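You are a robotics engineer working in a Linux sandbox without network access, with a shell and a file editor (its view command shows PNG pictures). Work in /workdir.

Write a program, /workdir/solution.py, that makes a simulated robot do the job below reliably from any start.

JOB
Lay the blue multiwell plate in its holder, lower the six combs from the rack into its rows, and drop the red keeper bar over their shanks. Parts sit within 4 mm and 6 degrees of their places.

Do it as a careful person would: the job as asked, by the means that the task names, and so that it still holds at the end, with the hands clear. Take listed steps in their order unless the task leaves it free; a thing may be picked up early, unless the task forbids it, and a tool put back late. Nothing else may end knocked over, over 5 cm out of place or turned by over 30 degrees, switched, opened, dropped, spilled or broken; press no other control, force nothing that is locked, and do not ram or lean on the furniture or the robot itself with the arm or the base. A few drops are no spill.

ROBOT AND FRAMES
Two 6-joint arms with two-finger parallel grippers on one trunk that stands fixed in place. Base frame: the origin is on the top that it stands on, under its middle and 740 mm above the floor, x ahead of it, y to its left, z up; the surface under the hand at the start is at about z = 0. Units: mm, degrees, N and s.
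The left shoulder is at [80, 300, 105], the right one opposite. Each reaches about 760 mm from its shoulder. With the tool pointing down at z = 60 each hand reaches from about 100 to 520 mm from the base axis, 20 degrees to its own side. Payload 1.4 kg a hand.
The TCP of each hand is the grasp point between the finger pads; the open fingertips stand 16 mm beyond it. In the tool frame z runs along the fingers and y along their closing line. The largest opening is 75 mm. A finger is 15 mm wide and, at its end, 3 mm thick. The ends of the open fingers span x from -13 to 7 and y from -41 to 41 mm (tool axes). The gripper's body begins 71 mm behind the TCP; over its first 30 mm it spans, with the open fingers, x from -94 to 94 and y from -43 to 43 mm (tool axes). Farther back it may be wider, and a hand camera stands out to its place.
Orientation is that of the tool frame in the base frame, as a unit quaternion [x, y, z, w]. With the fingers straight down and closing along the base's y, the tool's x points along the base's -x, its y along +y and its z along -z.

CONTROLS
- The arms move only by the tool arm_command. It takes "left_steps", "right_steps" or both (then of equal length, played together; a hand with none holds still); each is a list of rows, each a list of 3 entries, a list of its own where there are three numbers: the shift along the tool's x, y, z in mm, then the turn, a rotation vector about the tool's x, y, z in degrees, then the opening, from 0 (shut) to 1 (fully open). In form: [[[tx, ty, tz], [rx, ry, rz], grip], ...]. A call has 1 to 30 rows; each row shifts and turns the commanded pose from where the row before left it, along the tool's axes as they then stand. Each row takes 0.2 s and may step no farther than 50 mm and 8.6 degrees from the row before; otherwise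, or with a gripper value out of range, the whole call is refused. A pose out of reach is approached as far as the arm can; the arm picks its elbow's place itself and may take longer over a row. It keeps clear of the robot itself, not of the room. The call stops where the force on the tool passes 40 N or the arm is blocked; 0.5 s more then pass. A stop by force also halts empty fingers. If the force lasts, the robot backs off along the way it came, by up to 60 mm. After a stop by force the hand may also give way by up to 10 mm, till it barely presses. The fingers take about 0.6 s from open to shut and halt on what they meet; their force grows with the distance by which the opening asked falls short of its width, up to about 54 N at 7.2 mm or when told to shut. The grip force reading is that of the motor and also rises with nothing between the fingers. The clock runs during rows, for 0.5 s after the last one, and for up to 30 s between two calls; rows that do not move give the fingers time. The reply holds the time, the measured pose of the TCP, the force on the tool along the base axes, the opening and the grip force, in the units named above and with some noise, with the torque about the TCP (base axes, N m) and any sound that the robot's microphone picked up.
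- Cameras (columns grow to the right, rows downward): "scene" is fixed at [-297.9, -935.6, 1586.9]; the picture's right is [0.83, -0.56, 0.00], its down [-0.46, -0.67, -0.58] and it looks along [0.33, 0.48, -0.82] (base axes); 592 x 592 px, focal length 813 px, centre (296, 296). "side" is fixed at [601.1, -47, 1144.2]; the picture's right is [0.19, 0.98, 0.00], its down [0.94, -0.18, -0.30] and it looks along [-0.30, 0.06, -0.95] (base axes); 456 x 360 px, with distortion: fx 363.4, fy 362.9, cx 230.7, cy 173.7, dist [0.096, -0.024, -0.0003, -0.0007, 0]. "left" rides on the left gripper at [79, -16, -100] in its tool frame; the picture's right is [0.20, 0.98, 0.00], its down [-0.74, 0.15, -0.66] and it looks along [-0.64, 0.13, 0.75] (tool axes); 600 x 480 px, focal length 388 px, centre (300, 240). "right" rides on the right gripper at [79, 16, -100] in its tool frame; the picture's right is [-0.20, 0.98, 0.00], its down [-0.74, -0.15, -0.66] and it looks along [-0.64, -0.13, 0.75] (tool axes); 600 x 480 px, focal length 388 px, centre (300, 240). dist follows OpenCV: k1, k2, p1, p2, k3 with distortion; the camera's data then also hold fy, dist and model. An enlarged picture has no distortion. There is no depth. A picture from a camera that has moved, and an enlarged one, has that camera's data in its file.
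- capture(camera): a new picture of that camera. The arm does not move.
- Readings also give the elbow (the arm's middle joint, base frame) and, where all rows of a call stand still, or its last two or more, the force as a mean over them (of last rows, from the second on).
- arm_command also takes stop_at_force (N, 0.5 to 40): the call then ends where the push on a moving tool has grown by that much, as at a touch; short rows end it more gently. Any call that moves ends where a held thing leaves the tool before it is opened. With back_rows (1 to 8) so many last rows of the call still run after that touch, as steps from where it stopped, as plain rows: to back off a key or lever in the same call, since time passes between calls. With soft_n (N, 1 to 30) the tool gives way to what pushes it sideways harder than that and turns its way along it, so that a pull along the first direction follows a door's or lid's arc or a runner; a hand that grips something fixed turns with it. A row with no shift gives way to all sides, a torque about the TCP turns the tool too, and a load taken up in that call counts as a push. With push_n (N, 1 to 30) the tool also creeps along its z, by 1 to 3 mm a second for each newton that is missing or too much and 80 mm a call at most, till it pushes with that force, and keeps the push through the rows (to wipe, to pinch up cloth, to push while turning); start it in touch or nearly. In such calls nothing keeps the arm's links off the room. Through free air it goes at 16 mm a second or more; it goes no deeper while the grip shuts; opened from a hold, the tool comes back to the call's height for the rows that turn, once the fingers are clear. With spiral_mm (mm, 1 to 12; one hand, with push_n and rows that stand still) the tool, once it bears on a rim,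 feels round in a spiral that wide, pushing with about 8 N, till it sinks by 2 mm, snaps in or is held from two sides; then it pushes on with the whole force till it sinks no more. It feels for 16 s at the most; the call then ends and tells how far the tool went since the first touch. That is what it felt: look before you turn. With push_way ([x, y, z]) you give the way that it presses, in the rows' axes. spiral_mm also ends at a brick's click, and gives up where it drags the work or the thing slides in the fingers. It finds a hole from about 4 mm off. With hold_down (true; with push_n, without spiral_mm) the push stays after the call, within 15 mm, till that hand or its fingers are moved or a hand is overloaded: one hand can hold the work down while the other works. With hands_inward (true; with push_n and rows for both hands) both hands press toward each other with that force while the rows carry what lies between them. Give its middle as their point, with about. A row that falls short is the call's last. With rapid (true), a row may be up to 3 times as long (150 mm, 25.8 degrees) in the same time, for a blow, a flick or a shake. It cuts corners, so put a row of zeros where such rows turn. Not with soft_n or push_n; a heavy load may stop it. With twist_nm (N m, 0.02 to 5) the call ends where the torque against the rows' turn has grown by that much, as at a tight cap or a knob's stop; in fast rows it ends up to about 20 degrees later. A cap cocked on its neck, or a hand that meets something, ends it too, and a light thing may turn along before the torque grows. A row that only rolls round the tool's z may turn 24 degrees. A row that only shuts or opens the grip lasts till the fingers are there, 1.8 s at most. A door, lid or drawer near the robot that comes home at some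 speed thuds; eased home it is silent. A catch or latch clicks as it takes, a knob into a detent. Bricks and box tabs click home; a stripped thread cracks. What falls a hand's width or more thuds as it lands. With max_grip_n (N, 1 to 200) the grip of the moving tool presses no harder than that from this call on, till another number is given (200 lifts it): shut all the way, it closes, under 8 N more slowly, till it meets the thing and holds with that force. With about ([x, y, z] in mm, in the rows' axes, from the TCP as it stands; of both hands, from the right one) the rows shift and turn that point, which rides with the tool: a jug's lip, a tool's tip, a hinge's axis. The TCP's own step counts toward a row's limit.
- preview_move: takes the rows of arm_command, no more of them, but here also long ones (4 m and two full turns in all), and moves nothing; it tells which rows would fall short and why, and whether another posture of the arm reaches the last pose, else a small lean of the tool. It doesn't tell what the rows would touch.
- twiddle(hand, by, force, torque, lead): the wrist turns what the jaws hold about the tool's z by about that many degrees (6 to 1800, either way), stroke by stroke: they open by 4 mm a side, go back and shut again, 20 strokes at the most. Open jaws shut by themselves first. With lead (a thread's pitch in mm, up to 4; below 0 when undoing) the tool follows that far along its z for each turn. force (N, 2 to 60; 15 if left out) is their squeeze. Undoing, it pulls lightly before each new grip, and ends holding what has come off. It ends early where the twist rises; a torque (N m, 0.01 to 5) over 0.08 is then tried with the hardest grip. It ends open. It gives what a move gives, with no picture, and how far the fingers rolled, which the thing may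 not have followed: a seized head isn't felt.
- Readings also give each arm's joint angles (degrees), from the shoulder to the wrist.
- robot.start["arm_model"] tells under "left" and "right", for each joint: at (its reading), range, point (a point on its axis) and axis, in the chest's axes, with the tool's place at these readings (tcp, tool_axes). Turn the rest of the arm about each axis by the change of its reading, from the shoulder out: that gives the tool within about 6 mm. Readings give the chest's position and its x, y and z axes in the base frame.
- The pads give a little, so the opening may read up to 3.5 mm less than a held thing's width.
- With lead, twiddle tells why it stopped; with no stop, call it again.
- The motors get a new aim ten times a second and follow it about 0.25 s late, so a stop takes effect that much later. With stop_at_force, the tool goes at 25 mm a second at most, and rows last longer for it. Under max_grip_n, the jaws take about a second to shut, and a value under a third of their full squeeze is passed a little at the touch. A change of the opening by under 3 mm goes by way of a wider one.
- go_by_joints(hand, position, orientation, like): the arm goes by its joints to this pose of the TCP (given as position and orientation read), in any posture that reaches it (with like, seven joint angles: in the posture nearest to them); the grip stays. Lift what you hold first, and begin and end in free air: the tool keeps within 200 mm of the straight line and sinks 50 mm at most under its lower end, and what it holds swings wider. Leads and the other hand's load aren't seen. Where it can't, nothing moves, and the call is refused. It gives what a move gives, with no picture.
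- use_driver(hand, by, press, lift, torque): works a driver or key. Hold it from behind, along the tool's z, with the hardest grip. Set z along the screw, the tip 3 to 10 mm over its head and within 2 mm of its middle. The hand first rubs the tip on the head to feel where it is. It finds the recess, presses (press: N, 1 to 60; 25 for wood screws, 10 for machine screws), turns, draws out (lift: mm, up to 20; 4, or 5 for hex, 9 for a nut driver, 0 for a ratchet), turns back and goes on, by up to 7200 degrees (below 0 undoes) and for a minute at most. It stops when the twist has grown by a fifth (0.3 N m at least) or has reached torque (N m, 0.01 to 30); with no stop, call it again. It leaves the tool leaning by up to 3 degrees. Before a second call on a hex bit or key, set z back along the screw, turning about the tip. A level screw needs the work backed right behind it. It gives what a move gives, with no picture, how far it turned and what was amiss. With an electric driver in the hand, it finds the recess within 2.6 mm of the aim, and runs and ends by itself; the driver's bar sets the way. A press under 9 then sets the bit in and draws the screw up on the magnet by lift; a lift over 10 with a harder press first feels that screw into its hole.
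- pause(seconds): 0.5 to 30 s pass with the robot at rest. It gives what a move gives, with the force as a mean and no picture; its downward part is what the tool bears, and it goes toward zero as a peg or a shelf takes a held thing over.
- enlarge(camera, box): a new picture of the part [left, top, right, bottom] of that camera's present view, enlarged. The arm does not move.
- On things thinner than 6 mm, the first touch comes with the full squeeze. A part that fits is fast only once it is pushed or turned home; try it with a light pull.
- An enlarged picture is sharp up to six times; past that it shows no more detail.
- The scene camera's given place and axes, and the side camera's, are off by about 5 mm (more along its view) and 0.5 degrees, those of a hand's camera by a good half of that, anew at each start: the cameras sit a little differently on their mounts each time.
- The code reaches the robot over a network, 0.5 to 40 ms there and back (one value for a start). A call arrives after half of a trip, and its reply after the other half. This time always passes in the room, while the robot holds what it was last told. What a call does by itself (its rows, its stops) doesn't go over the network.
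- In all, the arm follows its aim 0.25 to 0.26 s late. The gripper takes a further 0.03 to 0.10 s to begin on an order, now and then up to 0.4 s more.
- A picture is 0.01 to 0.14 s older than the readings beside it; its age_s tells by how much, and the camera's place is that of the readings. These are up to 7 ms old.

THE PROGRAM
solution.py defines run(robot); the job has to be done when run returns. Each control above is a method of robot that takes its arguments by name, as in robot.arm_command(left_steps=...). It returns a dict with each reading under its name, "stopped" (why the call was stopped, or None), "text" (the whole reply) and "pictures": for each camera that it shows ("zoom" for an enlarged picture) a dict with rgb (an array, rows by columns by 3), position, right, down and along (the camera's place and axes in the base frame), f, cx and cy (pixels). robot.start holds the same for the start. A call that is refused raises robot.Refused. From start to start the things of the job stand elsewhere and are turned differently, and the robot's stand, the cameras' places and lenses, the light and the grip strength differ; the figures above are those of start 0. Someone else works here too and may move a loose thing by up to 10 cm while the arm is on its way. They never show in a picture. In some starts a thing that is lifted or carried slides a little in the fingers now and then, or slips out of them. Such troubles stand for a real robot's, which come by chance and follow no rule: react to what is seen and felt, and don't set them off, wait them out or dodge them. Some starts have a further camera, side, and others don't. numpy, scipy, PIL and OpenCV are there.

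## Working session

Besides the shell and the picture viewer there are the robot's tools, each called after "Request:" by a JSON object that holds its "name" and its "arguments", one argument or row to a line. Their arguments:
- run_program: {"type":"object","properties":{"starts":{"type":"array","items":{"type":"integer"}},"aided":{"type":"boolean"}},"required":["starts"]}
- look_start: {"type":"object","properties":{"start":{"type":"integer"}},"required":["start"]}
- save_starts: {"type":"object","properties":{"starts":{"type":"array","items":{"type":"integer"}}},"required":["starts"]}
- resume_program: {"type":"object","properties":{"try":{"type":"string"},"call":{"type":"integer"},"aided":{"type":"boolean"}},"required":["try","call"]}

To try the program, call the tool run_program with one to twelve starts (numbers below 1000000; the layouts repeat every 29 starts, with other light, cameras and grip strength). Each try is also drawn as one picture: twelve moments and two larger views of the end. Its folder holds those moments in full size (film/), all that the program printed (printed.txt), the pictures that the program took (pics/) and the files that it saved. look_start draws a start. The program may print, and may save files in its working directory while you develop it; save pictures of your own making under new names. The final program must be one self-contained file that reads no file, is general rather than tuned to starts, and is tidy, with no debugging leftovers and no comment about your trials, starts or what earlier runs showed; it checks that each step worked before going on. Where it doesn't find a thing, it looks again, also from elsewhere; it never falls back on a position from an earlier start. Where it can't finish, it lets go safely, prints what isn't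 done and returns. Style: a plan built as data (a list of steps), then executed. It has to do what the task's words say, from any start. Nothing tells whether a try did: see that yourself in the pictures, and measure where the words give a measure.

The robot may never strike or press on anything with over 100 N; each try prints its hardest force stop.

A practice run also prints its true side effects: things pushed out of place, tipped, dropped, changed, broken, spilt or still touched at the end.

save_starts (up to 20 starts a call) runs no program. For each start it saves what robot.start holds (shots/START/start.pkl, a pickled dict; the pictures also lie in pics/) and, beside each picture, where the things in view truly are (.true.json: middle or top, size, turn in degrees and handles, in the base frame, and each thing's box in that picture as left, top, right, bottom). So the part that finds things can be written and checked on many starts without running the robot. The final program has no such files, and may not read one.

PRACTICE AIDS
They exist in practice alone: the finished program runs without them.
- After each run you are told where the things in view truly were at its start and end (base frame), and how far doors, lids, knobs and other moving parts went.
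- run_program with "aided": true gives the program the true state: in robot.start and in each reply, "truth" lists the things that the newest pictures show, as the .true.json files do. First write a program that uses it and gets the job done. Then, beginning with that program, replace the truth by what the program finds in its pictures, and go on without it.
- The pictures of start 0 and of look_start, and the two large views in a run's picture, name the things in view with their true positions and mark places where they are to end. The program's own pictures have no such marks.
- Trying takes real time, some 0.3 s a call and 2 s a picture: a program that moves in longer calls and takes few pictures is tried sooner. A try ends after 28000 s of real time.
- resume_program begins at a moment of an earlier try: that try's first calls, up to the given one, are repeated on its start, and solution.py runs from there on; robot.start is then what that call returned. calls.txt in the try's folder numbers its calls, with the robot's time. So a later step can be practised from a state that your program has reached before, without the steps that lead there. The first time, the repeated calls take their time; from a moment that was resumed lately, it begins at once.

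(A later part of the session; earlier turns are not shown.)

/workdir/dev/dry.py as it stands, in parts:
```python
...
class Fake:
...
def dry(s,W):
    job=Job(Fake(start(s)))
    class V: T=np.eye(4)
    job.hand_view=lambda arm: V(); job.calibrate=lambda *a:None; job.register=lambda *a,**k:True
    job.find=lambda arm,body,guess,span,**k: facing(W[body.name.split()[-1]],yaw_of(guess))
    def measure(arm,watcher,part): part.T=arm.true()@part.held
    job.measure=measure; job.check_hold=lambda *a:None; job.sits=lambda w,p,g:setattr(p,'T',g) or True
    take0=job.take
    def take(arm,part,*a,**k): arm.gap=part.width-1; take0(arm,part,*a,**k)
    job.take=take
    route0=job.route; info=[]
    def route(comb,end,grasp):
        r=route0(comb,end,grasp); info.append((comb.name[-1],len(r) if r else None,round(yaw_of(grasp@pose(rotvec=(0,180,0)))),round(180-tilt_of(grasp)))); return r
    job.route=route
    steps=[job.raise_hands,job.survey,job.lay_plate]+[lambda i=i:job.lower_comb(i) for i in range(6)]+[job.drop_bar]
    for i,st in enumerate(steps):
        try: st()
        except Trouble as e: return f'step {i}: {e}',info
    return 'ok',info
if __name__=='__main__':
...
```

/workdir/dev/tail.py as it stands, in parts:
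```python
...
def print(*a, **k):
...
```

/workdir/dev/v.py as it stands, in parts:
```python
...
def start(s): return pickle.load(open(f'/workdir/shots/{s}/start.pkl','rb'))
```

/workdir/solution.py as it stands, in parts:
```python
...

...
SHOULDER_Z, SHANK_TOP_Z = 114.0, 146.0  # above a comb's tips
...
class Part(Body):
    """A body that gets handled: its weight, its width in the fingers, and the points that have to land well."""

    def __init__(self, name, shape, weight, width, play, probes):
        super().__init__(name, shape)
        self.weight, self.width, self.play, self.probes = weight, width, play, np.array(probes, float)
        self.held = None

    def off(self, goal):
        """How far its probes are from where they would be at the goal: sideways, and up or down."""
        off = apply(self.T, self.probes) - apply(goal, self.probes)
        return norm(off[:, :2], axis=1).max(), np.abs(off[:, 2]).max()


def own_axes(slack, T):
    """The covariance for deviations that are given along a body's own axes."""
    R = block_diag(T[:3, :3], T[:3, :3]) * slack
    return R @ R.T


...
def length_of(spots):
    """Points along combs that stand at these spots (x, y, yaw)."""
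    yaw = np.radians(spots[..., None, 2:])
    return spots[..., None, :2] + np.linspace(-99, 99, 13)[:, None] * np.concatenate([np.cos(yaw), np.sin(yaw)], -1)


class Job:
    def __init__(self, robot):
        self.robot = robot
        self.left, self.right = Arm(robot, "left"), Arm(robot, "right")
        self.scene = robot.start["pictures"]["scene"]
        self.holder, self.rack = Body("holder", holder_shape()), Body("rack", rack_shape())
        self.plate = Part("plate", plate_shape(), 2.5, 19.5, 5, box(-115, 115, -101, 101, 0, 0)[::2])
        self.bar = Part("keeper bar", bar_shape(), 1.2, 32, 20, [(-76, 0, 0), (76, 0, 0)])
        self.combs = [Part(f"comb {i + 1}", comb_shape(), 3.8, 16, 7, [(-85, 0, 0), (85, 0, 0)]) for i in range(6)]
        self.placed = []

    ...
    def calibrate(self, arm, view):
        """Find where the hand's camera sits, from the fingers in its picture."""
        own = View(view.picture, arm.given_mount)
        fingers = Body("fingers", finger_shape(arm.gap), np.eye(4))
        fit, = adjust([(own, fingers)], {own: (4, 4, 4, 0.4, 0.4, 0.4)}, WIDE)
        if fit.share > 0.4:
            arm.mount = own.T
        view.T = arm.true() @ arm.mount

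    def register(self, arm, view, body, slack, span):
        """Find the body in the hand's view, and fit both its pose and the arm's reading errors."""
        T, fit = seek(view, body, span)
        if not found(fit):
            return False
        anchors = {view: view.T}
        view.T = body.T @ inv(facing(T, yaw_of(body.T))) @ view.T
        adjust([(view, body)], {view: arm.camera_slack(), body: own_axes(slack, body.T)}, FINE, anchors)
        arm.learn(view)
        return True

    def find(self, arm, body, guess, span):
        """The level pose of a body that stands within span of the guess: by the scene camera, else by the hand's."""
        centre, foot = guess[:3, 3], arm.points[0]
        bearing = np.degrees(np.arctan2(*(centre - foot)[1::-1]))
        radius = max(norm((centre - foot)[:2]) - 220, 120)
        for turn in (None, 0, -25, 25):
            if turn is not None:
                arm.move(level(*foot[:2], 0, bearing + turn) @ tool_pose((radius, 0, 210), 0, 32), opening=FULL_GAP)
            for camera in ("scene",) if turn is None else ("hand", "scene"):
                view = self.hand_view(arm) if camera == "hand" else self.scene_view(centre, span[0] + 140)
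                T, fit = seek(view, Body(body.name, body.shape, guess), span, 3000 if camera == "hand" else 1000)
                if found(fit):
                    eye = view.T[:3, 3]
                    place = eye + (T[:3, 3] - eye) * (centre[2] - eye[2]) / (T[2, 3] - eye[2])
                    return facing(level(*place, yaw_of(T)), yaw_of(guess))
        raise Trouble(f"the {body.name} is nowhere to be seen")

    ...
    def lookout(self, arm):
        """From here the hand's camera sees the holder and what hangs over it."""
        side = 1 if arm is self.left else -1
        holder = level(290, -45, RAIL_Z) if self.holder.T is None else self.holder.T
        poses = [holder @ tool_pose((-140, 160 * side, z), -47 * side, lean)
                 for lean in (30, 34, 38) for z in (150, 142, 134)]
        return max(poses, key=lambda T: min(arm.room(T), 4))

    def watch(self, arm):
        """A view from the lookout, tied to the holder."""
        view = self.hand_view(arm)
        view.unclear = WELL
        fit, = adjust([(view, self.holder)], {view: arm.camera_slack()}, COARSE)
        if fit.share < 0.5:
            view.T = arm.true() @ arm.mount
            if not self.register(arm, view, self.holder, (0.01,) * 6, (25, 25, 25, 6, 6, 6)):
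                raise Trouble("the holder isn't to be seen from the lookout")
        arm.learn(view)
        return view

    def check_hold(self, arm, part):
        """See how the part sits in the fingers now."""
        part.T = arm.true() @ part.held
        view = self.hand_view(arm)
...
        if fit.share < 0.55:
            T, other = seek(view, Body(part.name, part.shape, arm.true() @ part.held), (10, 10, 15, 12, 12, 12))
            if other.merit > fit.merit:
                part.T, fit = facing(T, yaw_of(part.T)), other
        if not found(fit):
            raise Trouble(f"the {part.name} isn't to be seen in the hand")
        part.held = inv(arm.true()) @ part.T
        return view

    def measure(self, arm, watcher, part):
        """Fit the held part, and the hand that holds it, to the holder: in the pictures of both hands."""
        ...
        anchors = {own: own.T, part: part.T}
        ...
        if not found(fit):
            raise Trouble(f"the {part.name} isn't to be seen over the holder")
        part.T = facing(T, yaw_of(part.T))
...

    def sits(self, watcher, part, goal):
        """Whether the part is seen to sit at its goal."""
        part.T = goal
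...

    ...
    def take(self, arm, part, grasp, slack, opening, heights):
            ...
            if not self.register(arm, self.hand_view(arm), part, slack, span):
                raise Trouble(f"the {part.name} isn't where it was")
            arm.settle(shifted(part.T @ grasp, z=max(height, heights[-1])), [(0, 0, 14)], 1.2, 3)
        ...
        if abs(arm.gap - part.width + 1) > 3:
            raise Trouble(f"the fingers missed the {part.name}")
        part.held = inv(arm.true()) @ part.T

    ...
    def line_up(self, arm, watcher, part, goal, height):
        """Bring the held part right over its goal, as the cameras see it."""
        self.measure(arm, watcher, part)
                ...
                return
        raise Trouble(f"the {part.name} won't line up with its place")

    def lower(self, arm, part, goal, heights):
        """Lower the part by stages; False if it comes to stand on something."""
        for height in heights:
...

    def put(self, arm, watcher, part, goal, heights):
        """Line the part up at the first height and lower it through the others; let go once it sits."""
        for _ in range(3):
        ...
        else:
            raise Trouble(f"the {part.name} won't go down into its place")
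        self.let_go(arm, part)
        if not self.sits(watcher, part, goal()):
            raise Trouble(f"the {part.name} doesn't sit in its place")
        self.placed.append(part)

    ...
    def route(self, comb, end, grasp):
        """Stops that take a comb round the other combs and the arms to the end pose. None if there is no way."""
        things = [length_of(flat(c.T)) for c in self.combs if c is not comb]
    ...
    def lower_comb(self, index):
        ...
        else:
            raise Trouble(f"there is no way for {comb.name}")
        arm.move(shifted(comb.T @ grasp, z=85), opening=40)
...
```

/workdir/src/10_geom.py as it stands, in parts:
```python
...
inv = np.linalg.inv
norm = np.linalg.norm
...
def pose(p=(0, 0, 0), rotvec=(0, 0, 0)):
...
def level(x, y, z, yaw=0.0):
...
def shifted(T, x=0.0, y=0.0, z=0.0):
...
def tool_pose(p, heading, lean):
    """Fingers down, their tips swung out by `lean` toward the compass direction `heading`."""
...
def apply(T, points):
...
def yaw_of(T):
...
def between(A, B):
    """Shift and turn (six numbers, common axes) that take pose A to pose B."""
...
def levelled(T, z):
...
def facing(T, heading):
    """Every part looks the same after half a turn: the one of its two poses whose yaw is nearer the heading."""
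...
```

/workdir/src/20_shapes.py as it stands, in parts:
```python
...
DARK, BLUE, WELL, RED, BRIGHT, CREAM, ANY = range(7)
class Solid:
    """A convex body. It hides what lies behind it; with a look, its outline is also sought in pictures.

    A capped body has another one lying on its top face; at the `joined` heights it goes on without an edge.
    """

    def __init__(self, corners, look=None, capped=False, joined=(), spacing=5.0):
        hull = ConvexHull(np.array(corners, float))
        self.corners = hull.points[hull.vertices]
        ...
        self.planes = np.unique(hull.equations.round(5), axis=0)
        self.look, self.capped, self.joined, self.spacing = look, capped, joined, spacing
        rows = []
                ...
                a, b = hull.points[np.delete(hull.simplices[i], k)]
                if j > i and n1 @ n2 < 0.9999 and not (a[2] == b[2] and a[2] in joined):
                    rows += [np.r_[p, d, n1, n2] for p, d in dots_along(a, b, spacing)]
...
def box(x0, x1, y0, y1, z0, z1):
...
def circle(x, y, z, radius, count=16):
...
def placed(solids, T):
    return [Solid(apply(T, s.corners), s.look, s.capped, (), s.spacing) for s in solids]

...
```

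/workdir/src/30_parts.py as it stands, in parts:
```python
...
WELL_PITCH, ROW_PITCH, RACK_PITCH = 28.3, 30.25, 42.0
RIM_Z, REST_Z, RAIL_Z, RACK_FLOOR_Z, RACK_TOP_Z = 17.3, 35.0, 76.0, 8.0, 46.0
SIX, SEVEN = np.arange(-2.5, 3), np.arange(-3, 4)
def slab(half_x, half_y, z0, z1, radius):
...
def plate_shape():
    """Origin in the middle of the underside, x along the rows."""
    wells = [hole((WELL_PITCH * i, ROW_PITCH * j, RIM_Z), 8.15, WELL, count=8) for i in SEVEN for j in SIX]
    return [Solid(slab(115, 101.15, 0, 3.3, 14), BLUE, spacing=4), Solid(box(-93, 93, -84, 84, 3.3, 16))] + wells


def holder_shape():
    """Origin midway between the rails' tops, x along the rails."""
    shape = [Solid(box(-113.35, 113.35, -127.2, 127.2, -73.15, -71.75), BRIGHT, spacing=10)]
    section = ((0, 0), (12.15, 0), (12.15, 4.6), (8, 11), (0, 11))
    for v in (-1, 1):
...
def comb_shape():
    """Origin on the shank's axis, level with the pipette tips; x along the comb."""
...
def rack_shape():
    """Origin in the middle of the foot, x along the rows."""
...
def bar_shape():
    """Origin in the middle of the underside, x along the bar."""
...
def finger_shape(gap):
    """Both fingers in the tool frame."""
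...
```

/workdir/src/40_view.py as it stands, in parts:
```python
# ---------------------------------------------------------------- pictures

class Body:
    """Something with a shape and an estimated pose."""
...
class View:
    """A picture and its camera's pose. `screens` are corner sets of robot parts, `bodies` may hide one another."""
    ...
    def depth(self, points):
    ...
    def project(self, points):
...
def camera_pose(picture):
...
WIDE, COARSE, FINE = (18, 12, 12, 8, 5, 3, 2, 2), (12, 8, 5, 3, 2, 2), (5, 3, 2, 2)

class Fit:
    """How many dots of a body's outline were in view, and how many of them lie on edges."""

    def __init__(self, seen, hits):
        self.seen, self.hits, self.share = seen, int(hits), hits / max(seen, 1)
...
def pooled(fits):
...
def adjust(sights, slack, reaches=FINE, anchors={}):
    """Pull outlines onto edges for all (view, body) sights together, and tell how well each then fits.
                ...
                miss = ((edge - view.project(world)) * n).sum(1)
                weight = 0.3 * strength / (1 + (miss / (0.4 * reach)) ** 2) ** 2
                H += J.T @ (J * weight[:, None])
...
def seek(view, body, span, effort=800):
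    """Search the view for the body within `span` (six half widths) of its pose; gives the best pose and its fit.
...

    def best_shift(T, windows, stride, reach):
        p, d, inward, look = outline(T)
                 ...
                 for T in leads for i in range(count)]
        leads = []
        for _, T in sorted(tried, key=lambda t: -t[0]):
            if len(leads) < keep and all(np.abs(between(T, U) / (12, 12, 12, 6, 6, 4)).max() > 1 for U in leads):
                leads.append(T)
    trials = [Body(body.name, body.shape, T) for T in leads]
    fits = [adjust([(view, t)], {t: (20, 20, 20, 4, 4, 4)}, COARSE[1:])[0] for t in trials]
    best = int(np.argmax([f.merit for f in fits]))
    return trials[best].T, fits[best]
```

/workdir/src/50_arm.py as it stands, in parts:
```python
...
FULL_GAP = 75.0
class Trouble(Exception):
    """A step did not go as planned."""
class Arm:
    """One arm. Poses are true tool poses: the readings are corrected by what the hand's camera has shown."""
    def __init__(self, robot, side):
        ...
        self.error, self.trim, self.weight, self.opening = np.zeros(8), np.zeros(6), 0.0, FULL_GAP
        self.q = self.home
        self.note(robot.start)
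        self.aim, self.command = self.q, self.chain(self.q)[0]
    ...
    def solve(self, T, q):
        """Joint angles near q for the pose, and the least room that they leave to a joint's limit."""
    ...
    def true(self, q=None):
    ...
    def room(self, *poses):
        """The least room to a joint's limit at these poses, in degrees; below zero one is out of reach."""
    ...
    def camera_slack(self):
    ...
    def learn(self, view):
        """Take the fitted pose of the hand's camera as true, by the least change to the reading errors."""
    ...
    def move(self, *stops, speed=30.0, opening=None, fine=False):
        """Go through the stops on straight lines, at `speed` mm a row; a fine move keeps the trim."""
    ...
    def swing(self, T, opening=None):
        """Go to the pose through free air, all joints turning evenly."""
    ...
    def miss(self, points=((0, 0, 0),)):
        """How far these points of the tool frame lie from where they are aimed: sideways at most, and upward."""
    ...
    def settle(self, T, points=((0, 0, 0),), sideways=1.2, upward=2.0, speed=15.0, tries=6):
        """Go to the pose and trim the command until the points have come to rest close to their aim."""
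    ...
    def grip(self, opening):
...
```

View /workdir/v/a.png

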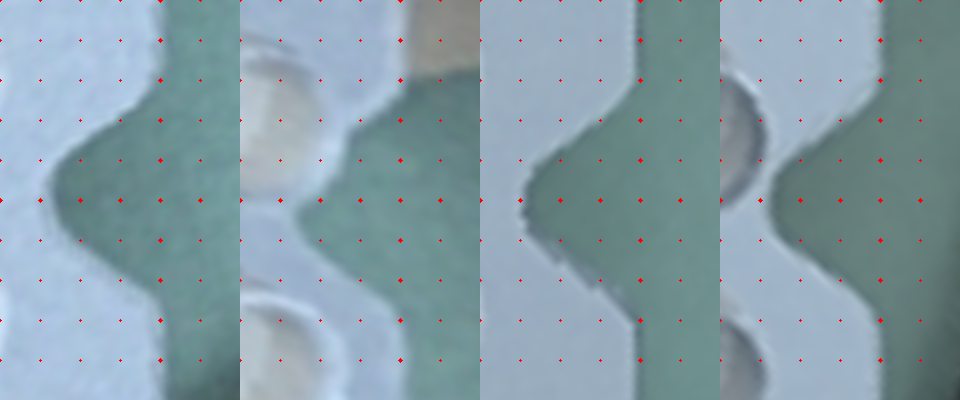

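```bash
cd /workdir; python - <<'E'
def rep(a,b):
    global s
    assert s.count(a)==1,(a,s.count(a)); s=s.replace(a,b)
def cut(a,b,new):
    global s
    i=s.index(a); j=s.index(b,i); s=s[:i]+new+s[j:]
p='src/20_shapes.py'; s=open(p).read()
rep("at the `joined` heights it goes on without an edge.","at the `joined` values along `axis` it goes on unbroken.")
rep("joined=(), spacing=5.0):\n        hull","joined=(), axis=2, spacing=5.0):\n        hull")
rep("self.look, self.capped, self.joined, self.spacing = look, capped, joined, spacing","self.look, self.capped, self.spacing = look, capped, spacing")
rep("not (a[2] == b[2] and a[2] in joined)","not (a[axis] == b[axis] and a[axis] in joined)")
rep("s.look, s.capped, (), s.spacing)","s.look, s.capped, spacing=s.spacing)")
open(p,'w').write(s)
p='src/30_parts.py'; s=open(p).read()
cut("    return [Solid(slab(115,","\n\n\ndef holder",'''    notch = [(u * x, y, z) for u in (-1, 1) for x, y in ((101, 0), (115, 14.5)) for z in (0, 3)]
    half = np.array([p for p in slab(115, 101.15, 0, 3, 14) if p[1] > 0] + notch)
    sheet = [Solid(half * (1, v, 1), BLUE, joined=(0,), axis=1, spacing=3.5) for v in (-1, 1)]
    return sheet + [Solid(box(-93, 93, -84, 84, 3, 16))] + wells''')
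open(p,'w').write(s)
p='src/40_view.py'; s=open(p).read()
rep("weight = 0.3 * strength /","weight = strength /")
rep('''    def best_shift(T, windows, stride, reach):''','''    def within(T):
        return (np.abs(between(body.T, T)[:2]) < span[:2] + 10).all()

    def best_shift(T, windows, stride, reach):''')
rep('''        leads = []
        for _, T in sorted(tried, key=lambda t: -t[0]):
            if len(leads) < keep and all(np.abs(between(T, U) / (12, 12, 12, 6, 6, 4)).max() > 1 for U in leads):
                leads.append(T)
    trials = [Body(body.name, body.shape, T) for T in leads]
    fits = [adjust([(view, t)], {t: (20, 20, 20, 4, 4, 4)}, COARSE[1:])[0] for t in trials]
    best = int(np.argmax([f.merit for f in fits]))
    return trials[best].T, fits[best]''','''        leads = [body.T]
        for _, T in sorted(tried, key=lambda t: -t[0]):
            if len(leads) <= keep and within(T) and all(np.abs(between(T, U) / APART).max() > 1 for U in leads[1:]):
                leads.append(T)
    trials = [Body(body.name, body.shape, T) for T in leads]
    fits = [adjust([(view, t)], {t: (15, 15, 15, 3, 3, 3)}, COARSE)[0] for t in trials]
    fits = [fit if within(t.T) else Fit(0, 0) for t, fit in zip(trials, fits)]
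    best = int(np.argmax([f.merit for f in fits]))
    return facing(trials[best].T, yaw_of(body.T)), fits[best]''')
rep("\n\n\nclass Fit:","\nAPART = (12, 12, 12, 6, 6, 4)  # poses nearer than this count as one find\n\n\nclass Fit:")
open(p,'w').write(s)
E
cat > src/60_job.py <<'E'
# ---------------------------------------------------------------- the job

# How far a body may be from where it is thought to be: x, y, z and the turns about them, in its own axes.
LOOSE = (100, 100, 20, 10, 10, 30)
ON_TABLE = (100, 100, 0.7, 0.2, 0.2, 30)
IN_RACK = (100, 100, 0.7, 3, 0.3, 30)
IN_HOLDER = (0.6, 0.6, 0.2, 0.1, 0.1, 0.3)
IN_HAND = (8, 8, 8, 4, 4, 4)
NEAR = (3, 3, 3, 1, 1, 1)
STILL = (1, 1, 1, 0.05, 0.05, 0.05)

SEAT_Z = -70.4  # of a comb's tips, above the plate's underside
SHOULDER_Z, SHANK_TOP_Z = 114.0, 146.0  # above a comb's tips
CARRY_Z = 110.0  # of the underside of what is carried over the holder
FREE_Z = 215.0  # from here up an empty hand passes over everything


class Part(Body):
    """A body that gets handled: its weight, its width in the fingers, and the points that have to land well."""

    def __init__(self, name, shape, weight, width, play, probes):
        super().__init__(name, shape)
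        self.weight, self.width, self.play, self.probes = weight, width, play, np.array(probes, float)
        self.held = None  # its pose in the tool frame
        self.trail = []  # its poses since it was last gripped, each with the arm's reading errors there

    def off(self, goal):
        """How far its probes are from where they would be at the goal: sideways, and up or down."""
        off = apply(self.T, self.probes) - apply(goal, self.probes)
        return norm(off[:, :2], axis=1).max(), np.abs(off[:, 2]).max()


def own_axes(slack, T):
    """The covariance for deviations that are given along a body's own axes."""
    R = block_diag(T[:3, :3], T[:3, :3]) * slack
    return R @ R.T


def found(fit):
    return fit.share > 0.45 and fit.hits > 40


def flat(T):
    return np.array([T[0, 3], T[1, 3], yaw_of(T)])


def length_of(spots):
    """Points along combs that stand at these spots (x, y, yaw)."""
    yaw = np.radians(spots[..., None, 2:])
    return spots[..., None, :2] + np.linspace(-99, 99, 13)[:, None] * np.concatenate([np.cos(yaw), np.sin(yaw)], -1)


class Job:
    def __init__(self, robot):
        self.robot = robot
        self.left, self.right = Arm(robot, "left"), Arm(robot, "right")
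        self.scene, self.scene_fix = robot.start["pictures"]["scene"], np.eye(4)
        self.holder, self.rack = Body("holder", holder_shape()), Body("rack", rack_shape())
        self.plate = Part("plate", plate_shape(), 2.5, 19.5, 5, box(-115, 115, -101, 101, 0, 0)[::2])
        self.bar = Part("keeper bar", bar_shape(), 1.2, 32, 20, [(-76, 0, 0), (76, 0, 0)])
        self.combs = [Part(f"comb {i + 1}", comb_shape(), 3.8, 16, 7, [(-85, 0, 0), (85, 0, 0)]) for i in range(6)]
        self.placed, self.retrying = [], False

    # ------------------------------------------------------------ looking

    def bodies(self):
        return [b for b in [self.holder, self.plate, self.rack, self.bar] + self.combs if b.T is not None]

    def screens(self):
        return self.left.screens() + self.right.screens()

    def hand_view(self, arm):
        picture = self.robot.capture(camera=arm.side)["pictures"][arm.side]
        arm.q = arm.solve(camera_pose(picture) @ inv(arm.given_mount), arm.q)[0]
        return View(picture, arm.true() @ arm.mount, self.screens(), self.bodies())

    def scene_view(self, centre, radius):
        """The scene camera's view, enlarged round a point."""
        whole = View(self.scene, self.scene_fix @ camera_pose(self.scene))
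        half = min(radius * whole.f / whole.depth(centre), whole.size.min() / 2)
        middle = np.clip(whole.project(centre), half, whole.size - half)
        frame = np.r_[middle - half, middle + half].round().astype(int).tolist()
        picture = self.robot.enlarge(camera="scene", box=frame)["pictures"]["zoom"]
        return View(picture, self.scene_fix @ camera_pose(picture), self.screens(), self.bodies())

    def calibrate(self, arm, view):
        """Find where the hand's camera sits, from the fingers in its picture."""
        own = View(view.picture, arm.given_mount)
        fingers = Body("fingers", finger_shape(arm.gap), np.eye(4))
        fit, = adjust([(own, fingers)], {own: (2.5, 2.5, 2.5, 0.25, 0.25, 0.25)}, WIDE)
        if fit.share > 0.5:
            arm.mount = own.T
            view.T = arm.true() @ arm.mount
        return fit.share > 0.5

    def register(self, arm, view, body, slack, span):
        """Find the body in the hand's view, and fit both its pose and the arm's reading errors."""
        T, fit = seek(view, body, span)
        if not found(fit):
            return False
        anchors = {view: view.T}
        view.T = body.T @ inv(T) @ view.T
        adjust([(view, body)], {view: arm.camera_slack(), body: own_axes(slack, body.T)}, FINE, anchors)
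        arm.learn(view)
        return True

    def find(self, arm, body, guess, span):
        """The level pose of a body that stands within span of the guess: by the scene camera, else by the hand's."""
        centre, foot = guess[:3, 3], arm.points[0]
        bearing = np.degrees(np.arctan2(*(centre - foot)[1::-1]))
        radius = max(norm((centre - foot)[:2]) - 220, 120)
        body.T = None
        for turn in (None, 0, -25, 25):
            if turn is not None:
                arm.swing(level(*foot[:2], 0, bearing + turn) @ tool_pose((radius, 0, FREE_Z), 0, 32), FULL_GAP)
            for camera in ("scene",) if turn is None else ("hand", "scene"):
                view = self.hand_view(arm) if camera == "hand" else self.scene_view(centre, span[0] + 140)
                T, fit = seek(view, Body(body.name, body.shape, guess), span, 3000 if camera == "hand" else 1000)
                if found(fit):
                    eye = view.T[:3, 3]
                    return level(*eye + (T[:3, 3] - eye) * (centre[2] - eye[2]) / (T[2, 3] - eye[2]), yaw_of(T))
        raise Trouble(f"the {body.name} is nowhere to be seen")

    def racked(self):
        """The combs that are still to go, with their poses in the rack."""
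        return {comb: pose((0, RACK_PITCH * j, RACK_FLOOR_Z)) for comb, j in zip(self.combs, SIX)
                if comb not in self.placed and comb.held is None}

    def set_rack(self, T):
        self.rack.T = T
        for comb, slot in self.racked().items():
            comb.T = None if T is None else T @ slot

    def find_rack(self):
        guess = level(345, 270, 0) if self.rack.T is None else self.rack.T
        tops = [s for comb, slot in self.racked().items() for s in placed(comb.shape[:4], slot)]
        self.set_rack(None)
        self.set_rack(self.find(self.left, Body("rack", self.rack.shape + tops), guess, (140, 140, 0, 0, 0, 40)))

    def lookout(self, arm):
        """From here the hand's camera sees the holder and what hangs over it."""
        side = 1 if arm is self.left else -1
        holder = level(290, -45, RAIL_Z) if self.holder.T is None else self.holder.T
        poses = [holder @ tool_pose((-140, 160 * side, z), -47 * side, lean)
                 for lean in (30, 34, 38) for z in (150, 142, 134)]
        return max(poses, key=lambda T: min(arm.room(T), 4))

    def watch(self, arm):
        """The views from the lookout and of the scene camera, both tied to the holder."""
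        view = self.hand_view(arm)
        view.unclear = WELL
        fit, = adjust([(view, self.holder)], {view: arm.camera_slack()}, COARSE)
        if fit.share < 0.6:
            view.T = arm.true() @ arm.mount
            if not self.register(arm, view, self.holder, (0.01,) * 6, (25, 25, 25, 6, 6, 6)):
                raise Trouble("the holder isn't to be seen from the lookout")
        arm.learn(view)
        return view, self.scene_view(apply(self.holder.T, (0, 0, 30)), 180)

    def check_hold(self, arm, part):
        """See how the part sits in the fingers now."""
        part.T = expected = arm.true() @ part.held
        view = self.hand_view(arm)
        fit, = adjust([(view, part)], {part: IN_HAND}, WIDE)
        if fit.share < 0.6:
            T, other = seek(view, Body(part.name, part.shape, expected), (8, 8, 12, 15, 15, 15))
            if other.merit > fit.merit:
                part.T, fit = T, other
        if not found(fit):
            part.T = expected
            raise Trouble(f"the {part.name} isn't to be seen in the hand")
        part.held = inv(arm.true()) @ part.T
        return view

    def measure(self, arm, watcher, part):
        """Fit the held part, and the hand that holds it, to the holder: in the pictures of three cameras."""
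        own, (seen, scene) = self.check_hold(arm, part), self.watch(watcher)
        part.T, fit = seek(seen, part, (15, 15, 12, 4, 4, 4), 200)
        adjust([(seen, part), (scene, part)], {part: IN_HAND}, COARSE)
        if not found(fit):
            raise Trouble(f"the {part.name} isn't to be seen over the holder")
        own.T = part.T @ inv(part.held) @ arm.mount
        marks = [self.holder] + self.placed
        if found(pooled(adjust([(own, b) for b in marks], {own: NEAR}, WIDE))):
            part.T = own.T @ inv(arm.mount) @ part.held
        own.T = part.T @ inv(part.held) @ arm.mount
        slack = {seen: NEAR, scene: STILL, own: NEAR, part: IN_HAND, **{b: IN_HOLDER for b in self.placed}}
        adjust([(view, b) for view in (seen, scene, own) for b in marks + [part]], slack)
        arm.learn(own)
        part.held = inv(arm.true()) @ part.T

    def sits(self, watcher, part, goal):
        """Whether the part is seen to sit at its goal."""
        before, part.T = part.T, goal
        views = self.watch(watcher)
        fits = adjust([(view, part) for view in views], {part: NEAR}, COARSE)
        if found(fits[0]) and max(part.off(goal)) < 4:
            return True
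        part.T = before
        return False

    # ------------------------------------------------------------ handling

    def take(self, arm, part, grasp, slack, opening, heights):
        """Come down on the part, looking at the first two heights, and grip it."""
        arm.move(shifted(part.T @ grasp, z=heights[0]), opening=opening)
        for span in ((18, 18, 12, 4, 4, 6), (5, 5, 5, 2, 2, 2)):
            if not self.register(arm, self.hand_view(arm), part, slack, span):
                raise Trouble(f"the {part.name} isn't where it was")
            arm.settle(shifted(part.T @ grasp, z=heights[1]), [(0, 0, 14)], 1.2, 3)
        arm.settle(part.T @ grasp, [(0, 0, 14)], 1.5, 1.5, speed=8, tries=3)
        arm.grip(0)
        if abs(arm.gap - part.width + 1) > 3:
            raise Trouble(f"the fingers missed the {part.name}")
        part.held, part.trail = inv(arm.true()) @ part.T, [(part.T, arm.error.copy())]
        arm.load = part

    def carry(self, arm, part, *stops, speed=25.0):
        arm.weight = part.weight
        part.trail += [(T, arm.error.copy()) for T in stops]
        arm.move(*[T @ inv(part.held) for T in stops], speed=speed)
        part.T = arm.true() @ part.held

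    def hold_at(self, arm, part, T, sideways, upward, **options):
        arm.settle(T @ inv(part.held), apply(part.held, part.probes), sideways, upward, **options)
        part.T = arm.true() @ part.held

    def line_up(self, arm, watcher, part, goal, height):
        """Bring the held part right over its goal, as the cameras see it."""
        self.measure(arm, watcher, part)
        for tolerance in (1.6, 1.8, 2.2, 3.0):
            self.hold_at(arm, part, shifted(goal(), z=height), 1.2, 2.5)
            self.measure(arm, watcher, part)
            aside, above = part.off(shifted(goal(), z=height))
            if aside < tolerance and above < 5:
                return
        raise Trouble(f"the {part.name} won't line up with its place")

    def lower(self, arm, part, goal, heights):
        """Lower the part by stages; False if it comes to stand on something."""
        for height in heights:
            self.hold_at(arm, part, shifted(goal, z=height), 9, 9, speed=8, tries=1)
            if arm.miss(apply(part.held, part.probes))[1] > 7:
                return False
        arm.weight = 0.0
        self.hold_at(arm, part, shifted(goal, z=-1), 9, 9, speed=4, tries=1)
        return True

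    def put(self, arm, watcher, part, goal, heights):
        """Line the part up at the first height and lower it through the others; let go once it sits."""
        for _ in range(3):
            self.line_up(arm, watcher, part, goal, heights[0])
            if self.lower(arm, part, goal(), heights[1:]) and self.sits(watcher, part, goal()):
                break
            self.carry(arm, part, shifted(goal(), z=heights[0] + 5), speed=10)
        else:
            raise Trouble(f"the {part.name} won't go down into its place")
        self.let_go(arm, part)
        if not self.sits(watcher, part, goal()):
            raise Trouble(f"the {part.name} doesn't sit in its place")
        self.placed.append(part)

    def let_go(self, arm, part):
        arm.weight, arm.load, part.held = 0.0, None, None
        arm.grip(part.width + part.play)
        arm.move(shifted(arm.true(arm.aim), z=40), speed=10, fine=True)

    def put_back(self, arm, part):
        """Take the part back the way it came, and leave it where it was taken."""
        home, arm.weight = part.trail[0][0], part.weight
        for T, arm.error in part.trail[:0:-1]:
            arm.move(T @ inv(part.held), speed=15)
        arm.error = part.trail[0][1]
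        self.hold_at(arm, part, shifted(home, z=min(45, part.trail[1][0][2, 3] - home[2, 3])), 1.2, 2.5)
        self.lower(arm, part, home, (20, 0))
        self.let_go(arm, part)

    def rise(self, arm):
        """Lift the empty hand into free air, leaning it out as far as its reach demands."""
        T, stops = arm.true(), []
        for height in np.arange(FREE_Z + 10, T[2, 3], -25)[::-1]:
            leaning = (shifted(T, z=height - T[2, 3]) @ pose(rotvec=(0, -lean, 0)) for lean in range(0, 48, 3))
            stops.append(max(leaning, key=lambda U: min(arm.room(U), 2)))
        if stops:
            arm.move(*stops, speed=15)

    def withdraw(self, arm):
        self.rise(arm)
        arm.swing(self.lookout(arm), FULL_GAP)

    def route(self, comb, end, grasp):
        """Stops that take a comb round the other combs and the arms to the end pose. None if there is no way."""
        things = [length_of(flat(c.T)) for c in self.combs if c is not comb]
        things += [c[:, :2] for c in self.right.screens()[:4]]
        things.append(np.array(circle(*self.left.points[0], 70))[:, :2])
        obstacles = cKDTree(np.vstack(things))

        def clearance(spots):
            return obstacles.query(length_of(spots), distance_upper_bound=60)[0].min(-1).clip(0, 60)

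        def lifted(spot):
            return level(*spot[:2], CARRY_Z, spot[2])

        ends = np.array([flat(comb.T), flat(end)])
        low = min(ends[0, 0], self.holder.T[0, 3] - 120), ends[1, 1], -135
        spots = np.random.default_rng(0).uniform(low, ends.max(0) + 10, (3000, 3))
        spots = spots[clearance(spots) > 42][:300]
        spots = np.array([*ends, *[s for s in spots if self.left.room(lifted(s) @ grasp) > 6]])
        length = norm((spots[:, None] - spots) * (1, 1, 1.7), axis=2)
        a, b = np.nonzero(length < 150)
        gap = clearance(spots[a] + (spots[b] - spots[a]) * np.linspace(0.1, 1, 10)[:, None, None]).min(0)
        cost = np.zeros_like(length)
        cost[a, b] = (length[a, b] + 15) * (1 + ((60 - gap) / 15) ** 2) * (gap > 32)
        before, stops = dijkstra(cost, indices=0, return_predecessors=True)[1], [1]
        while before[stops[0]] > 0:
            stops.insert(0, before[stops[0]])
        return [lifted(s) for s in spots[stops]] if before[1] >= 0 else None

    def recover(self, put_back):
        """After a trouble: empty hands go to their lookouts; a held part stays in the hand or is put back."""
        for arm in (self.left, self.right):
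            part = arm.load
            if part and arm.gap < part.width - 5:
                part.T, part.held, arm.load, arm.weight = arm.true() @ part.held, None, None, 0.0
            elif part and put_back:
                self.put_back(arm, part)
            if arm.load is None:
                if arm.opening == 0:
                    arm.grip(max(arm.gap + 5, 20))
                self.withdraw(arm)

    # ------------------------------------------------------------ steps

    def clear_hands(self):
        for arm in (self.left, self.right):
            self.withdraw(arm)

    def survey(self):
        """Find the holder, and set the cameras and the arms right by it."""
        self.holder.T = self.find(self.left, self.holder, level(290, -45, RAIL_Z), (80, 80, 0, 0, 0, 10))
        for arm, slack in ((self.left, 30), (self.right, 10)):
            for lean in (0, 6, 12):
                arm.swing(self.lookout(arm) @ pose(rotvec=(0, -lean, 0)))
                view = self.hand_view(arm)
                if self.calibrate(arm, view):
                    break
            if not self.register(arm, view, self.holder, (slack, slack, 0.3, 0.05, 0.05, 0.5), (40, 40, 25, 6, 6, 6)):
                raise Trouble(f"the {arm.side} hand's camera doesn't show the holder")
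        view = self.scene_view(self.holder.T[:3, 3], 200)
        T, fit = seek(view, self.holder, (40, 40, 0, 0, 0, 3))
        if found(fit):
            anchors = {view: view.T}
            view.T = self.holder.T @ inv(T) @ view.T
            adjust([(view, self.holder)], {view: (6, 6, 6, 0.6, 0.6, 0.6)}, FINE, anchors)
            self.scene_fix = view.T @ inv(camera_pose(view.picture))
        self.find_rack()

    def lay_plate(self):
        arm, watcher, plate = self.right, self.left, self.plate
        goal = self.holder.T @ level(0, 0, 0, -90)
        watcher.swing(self.lookout(watcher))
        if self.retrying and not plate.held is not None and self.sits(watcher, plate, goal):
            self.placed.append(plate)
        if plate not in self.placed:
            if plate.held is None:
                self.fetch_plate(goal)
            self.check_hold(arm, plate)
            self.carry(arm, plate, levelled(plate.T, CARRY_Z), levelled(goal, CARRY_Z))
            self.put(arm, watcher, plate, lambda: goal, (18, 0))
        plate.T = levelled(plate.T, RAIL_Z)
        self.withdraw(arm)

    def fetch_plate(self, goal):
        arm, plate = self.right, self.plate
        plate.T = self.find(arm, plate, level(330, -330, REST_Z, -90), (170, 170, 0, 0, 0, 55))
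        over = [levelled(T, CARRY_Z) for T in (plate.T, goal)]
        grasps = [tool_pose((0, ROW_PITCH / 2 - 3.5, 22.4), 90, lean) for lean in (12, 16, 20, 24)]
        grasp = max(grasps, key=lambda G: min(arm.room(*[T @ G for T in over + [plate.T, goal]]), 4))
        arm.swing(shifted(plate.T @ grasp, z=100) @ pose(rotvec=(0, -12, 0)))
        self.take(arm, plate, grasp, ON_TABLE, plate.width + plate.play, (70, 20))
        under_rail = apply(inv(self.holder.T) @ plate.T, plate.probes)[:, 1].max() + 150
        stops = [shifted(plate.T, z=8), shifted(plate.T, y=-under_rail, z=8)] if under_rail > 0 else [plate.T]
        self.carry(arm, plate, *stops, levelled(stops[-1], CARRY_Z), speed=15)

    def lower_comb(self, index):
        arm, watcher, comb = self.left, self.right, self.combs[index]

        def goal():
            return self.plate.T @ pose((0, -ROW_PITCH * SIX[index], SEAT_Z))

        end = levelled(goal() @ pose((0, -25, 0)), CARRY_Z)
        if self.retrying and comb.held is None and self.sits(watcher, comb, goal()):
            self.placed.append(comb)
            return
        if comb.held is None:
            self.fetch_comb(comb, end, goal())
        self.check_hold(arm, comb)
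        if comb.off(goal())[0] > 40:
            stops = self.route(comb, end, inv(comb.held))
            if not stops:
                raise Trouble(f"there is no way for {comb.name}")
            self.carry(arm, comb, *stops)
        self.put(arm, watcher, comb, goal, (97, 68, 35, 0))
        self.rise(arm)

    def fetch_comb(self, comb, end, goal):
        arm = self.left
        if self.retrying:
            self.find_rack()
        options = sorted(((turn, lean) for turn in (0, 10, 20, 30) for lean in (30, 35, 40, 45)),
                         key=lambda o: abs(o[0] - 20) + 2 * abs(o[1] - 35) + 2 * max(0, -o[0] - yaw_of(comb.T)))
        grasps = [level(0, 0, 133, turn) @ tool_pose((-2.5, 0, 0), 0, lean) for turn, lean in options]
        poses = comb.T, levelled(comb.T, CARRY_Z), end, levelled(goal, CARRY_Z), goal
        grasp = max(grasps, key=lambda G: min(arm.room(*[T @ G for T in poses]), 8))
        slot = self.racked()[comb]
        arm.move(shifted(comb.T @ grasp, z=85), opening=40)
        self.take(arm, comb, grasp, IN_RACK, 40, (55, 22))
        self.set_rack(levelled(comb.T, RACK_FLOOR_Z) @ inv(slot))
        self.carry(arm, comb, comb.T @ pose((0, 0, 45)), levelled(comb.T, CARRY_Z), speed=12)

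    def drop_bar(self):
        arm, watcher, bar = self.right, self.left, self.bar

        def goal():
            shanks = np.array([apply(comb.T, (0, 0, SHANK_TOP_Z - 8)) for comb in self.combs])
            x, y, _ = -SIX @ shanks
            return level(*shanks.mean(0)[:2], self.plate.T[2, 3] + SEAT_Z + SHOULDER_Z, np.degrees(np.arctan2(y, x)))

        self.withdraw(watcher)
        stops = [goal() @ pose((60, -170, 52)), goal() @ pose((0, 0, 52))]
        if self.retrying and bar.held is None and self.sits(watcher, bar, goal()):
            self.placed.append(bar)
            return
        if bar.held is None:
            self.fetch_bar(stops)
        self.check_hold(arm, bar)
        if bar.off(goal())[0] > 40:
            self.carry(arm, bar, *stops)
        self.put(arm, watcher, bar, goal, (40, 15, 0))

    def fetch_bar(self, stops):
        arm, bar = self.right, self.bar
        guess = level(350, -470, 0, -20) if bar.T is None else levelled(bar.T, 0)
        bar.T = self.find(arm, bar, guess, (190, 190, 0, 0, 0, 90))
        ways = bar.T, bar.T @ level(0, 0, 0, 180)
        options = [(T, tool_pose((-5, 0, 18), 0, lean)) for lean in (28, 32, 36) for T in ways]
        bar.T, grasp = max(options, key=lambda o: min(8, arm.room(*[T @ o[1] for T in (
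            o[0], shifted(o[0], z=110), *stops)])))
        arm.swing(shifted(bar.T @ grasp, z=140))
        self.take(arm, bar, grasp, ON_TABLE, bar.width + bar.play, (80, 25))
        self.carry(arm, bar, shifted(bar.T, z=100), speed=15)


E
cat > src/90_run.py <<'E'
PLAN = [("raise the hands", Job.clear_hands),
        ("find the holder and the rack", Job.survey),
        ("lay the plate in its holder", Job.lay_plate),
        *[(f"lower comb {i + 1} into its row", Job.lower_comb, i) for i in range(6)],
        ("drop the keeper bar over the shanks", Job.drop_bar),
        ("take the hands clear", Job.clear_hands)]
ATTEMPTS = 4


def attempt(job, step, arguments):
    """Run a step until it has worked; False if it never does, with the hands empty and clear."""
    for count in range(ATTEMPTS):
        job.retrying = count > 0
        try:
            step(job, *arguments)
            return True
        except (Trouble, job.robot.Refused) as trouble:
            print(f"Trouble: {trouble}")
        try:
            job.recover(put_back=count % 2 == 1)
        except (Trouble, job.robot.Refused) as trouble:
            print(f"Trouble while backing off: {trouble}")
    return False


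def run(robot):
    job = Job(robot)
    for index, (name, step, *arguments) in enumerate(PLAN):
        if not attempt(job, step, arguments):
            print("Not done: " + "; ".join(entry[0] for entry in PLAN[index:]))
            return
    print("Done: plate, six combs and keeper bar are in place.")
E
python - <<'E'
def rep(a,b):
    global s
    assert s.count(a)==1,(a,s.count(a)); s=s.replace(a,b)
p='/workdir/src/50_arm.py'; s=open(p).read()
rep("        self.q = self.home\n","        self.q, self.load = self.home, None\n")
open(p,'w').write(s)
p='/workdir/src/60_job.py'; s=open(p).read()
rep("not plate.held is not None","plate.held is None")
open(p,'w').write(s)
p='/workdir/dev/dry.py'; s=open(p).read()
rep("job.calibrate=lambda *a:None;","job.calibrate=lambda *a:True; job.scene_view=lambda *a:V(); globals()['seek']=None; job.survey.__func__.__globals__['seek']=lambda *a:(None,Fit(0,0));")
rep("job.raise_hands,","job.clear_hands,"); rep("+[job.drop_bar]","+[job.drop_bar,job.clear_hands]")
rep("return 'ok',info","return 'ok',info")
open(p,'w').write(s)
E
cd dev; OMP_NUM_THREADS=1 OPENBLAS_NUM_THREADS=1 python dry.py 2>&1| cut -c1-120 | tail -20
```

```text
0 H[308. -22.] R[422. 291.   2.] ok 1:3/20/35 2:6/20/35 3:5/20/35 4:5/20/35 5:6/20/35 6:5/20/35 7s
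1 H[308. -22.] R[380. 305.  -9.] ok 1:2/20/35 2:5/20/35 3:4/20/35 4:5/20/35 5:5/20/35 6:6/20/35 7s
2 H[308. -22.] R[379. 286. -25.] ok 1:2/30/35 2:4/30/35 3:4/30/35 4:4/30/35 5:5/30/35 6:5/30/35 8s
3 H[258. -72.] R[300. 242.   5.] ok 1:3/10/40 2:4/10/35 3:5/10/35 4:5/20/35 5:5/20/35 6:6/20/35 8s
4 H[308. -22.] R[292. 327.  12.] ok 1:3/10/40 2:4/20/35 3:5/20/35 4:5/20/35 5:5/20/35 6:5/20/35 7s
5 H[308. -22.] R[371. 269. -15.] ok 1:2/20/35 2:4/20/35 3:5/20/35 4:5/20/35 5:5/20/35 6:5/20/35 8s
6 H[258. -72.] R[342. 233. -16.] ok 1:2/20/35 2:4/20/35 3:5/20/35 4:5/20/35 5:5/20/35 6:6/20/35 8s
7 H[258. -72.] R[339. 235.  16.] ok 1:4/0/40 2:5/0/35 3:6/10/35 4:6/20/35 5:5/20/35 6:6/20/35 7s
8 H[308. -22.] R[399. 289.   0.] ok 1:3/20/35 2:5/20/35 3:5/20/35 4:5/20/35 5:6/20/35 6:5/20/35 7s
10 H[258. -72.] R[282. 273. -22.] ok 1:2/20/35 2:4/20/35 3:5/20/35 4:4/20/35 5:5/20/35 6:6/20/35 8s
11 H[308. -22.] R[374. 260.   4.] ok 1:3/20/40 2:5/20/35 3:5/20/35 4:5/20/35 5:6/20/35 6:6/20/35 8s
12 H[308. -72.] R[414. 259.   7.] ok 1:3/20/40 2:5/20/35 3:5/20/35 4:5/20/35 5:5/20/35 6:6/20/35 8s
13 H[308. -72.] R[377. 263. -25.] ok 1:2/30/40 2:4/30/35 3:4/30/35 4:4/30/35 5:5/30/35 6:5/30/35 8s
15 H[308. -22.] R[354. 330. -21.] ok 1:2/20/35 2:4/20/35 3:5/20/35 4:5/20/35 5:5/20/35 6:6/20/35 7s
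16 H[258. -72.] R[272. 291. -16.] ok 1:3/20/40 2:4/20/35 3:5/20/35 4:5/20/35 5:5/20/35 6:5/20/35 8s
17 H[258. -72.] R[290. 287. -19.] ok 1:3/20/35 2:4/20/35 3:5/20/35 4:5/20/35 5:5/20/35 6:6/20/35 8s
18 H[258. -72.] R[365. 212.   4.] ok 1:2/10/35 2:5/10/35 3:7/20/35 4:5/20/35 5:6/20/35 6:6/20/35 7s
19 H[308. -72.] R[314. 291.  28.] ok 1:4/0/45 2:4/10/40 3:4/10/35 4:4/10/35 5:5/20/35 6:6/20/35 7s
```

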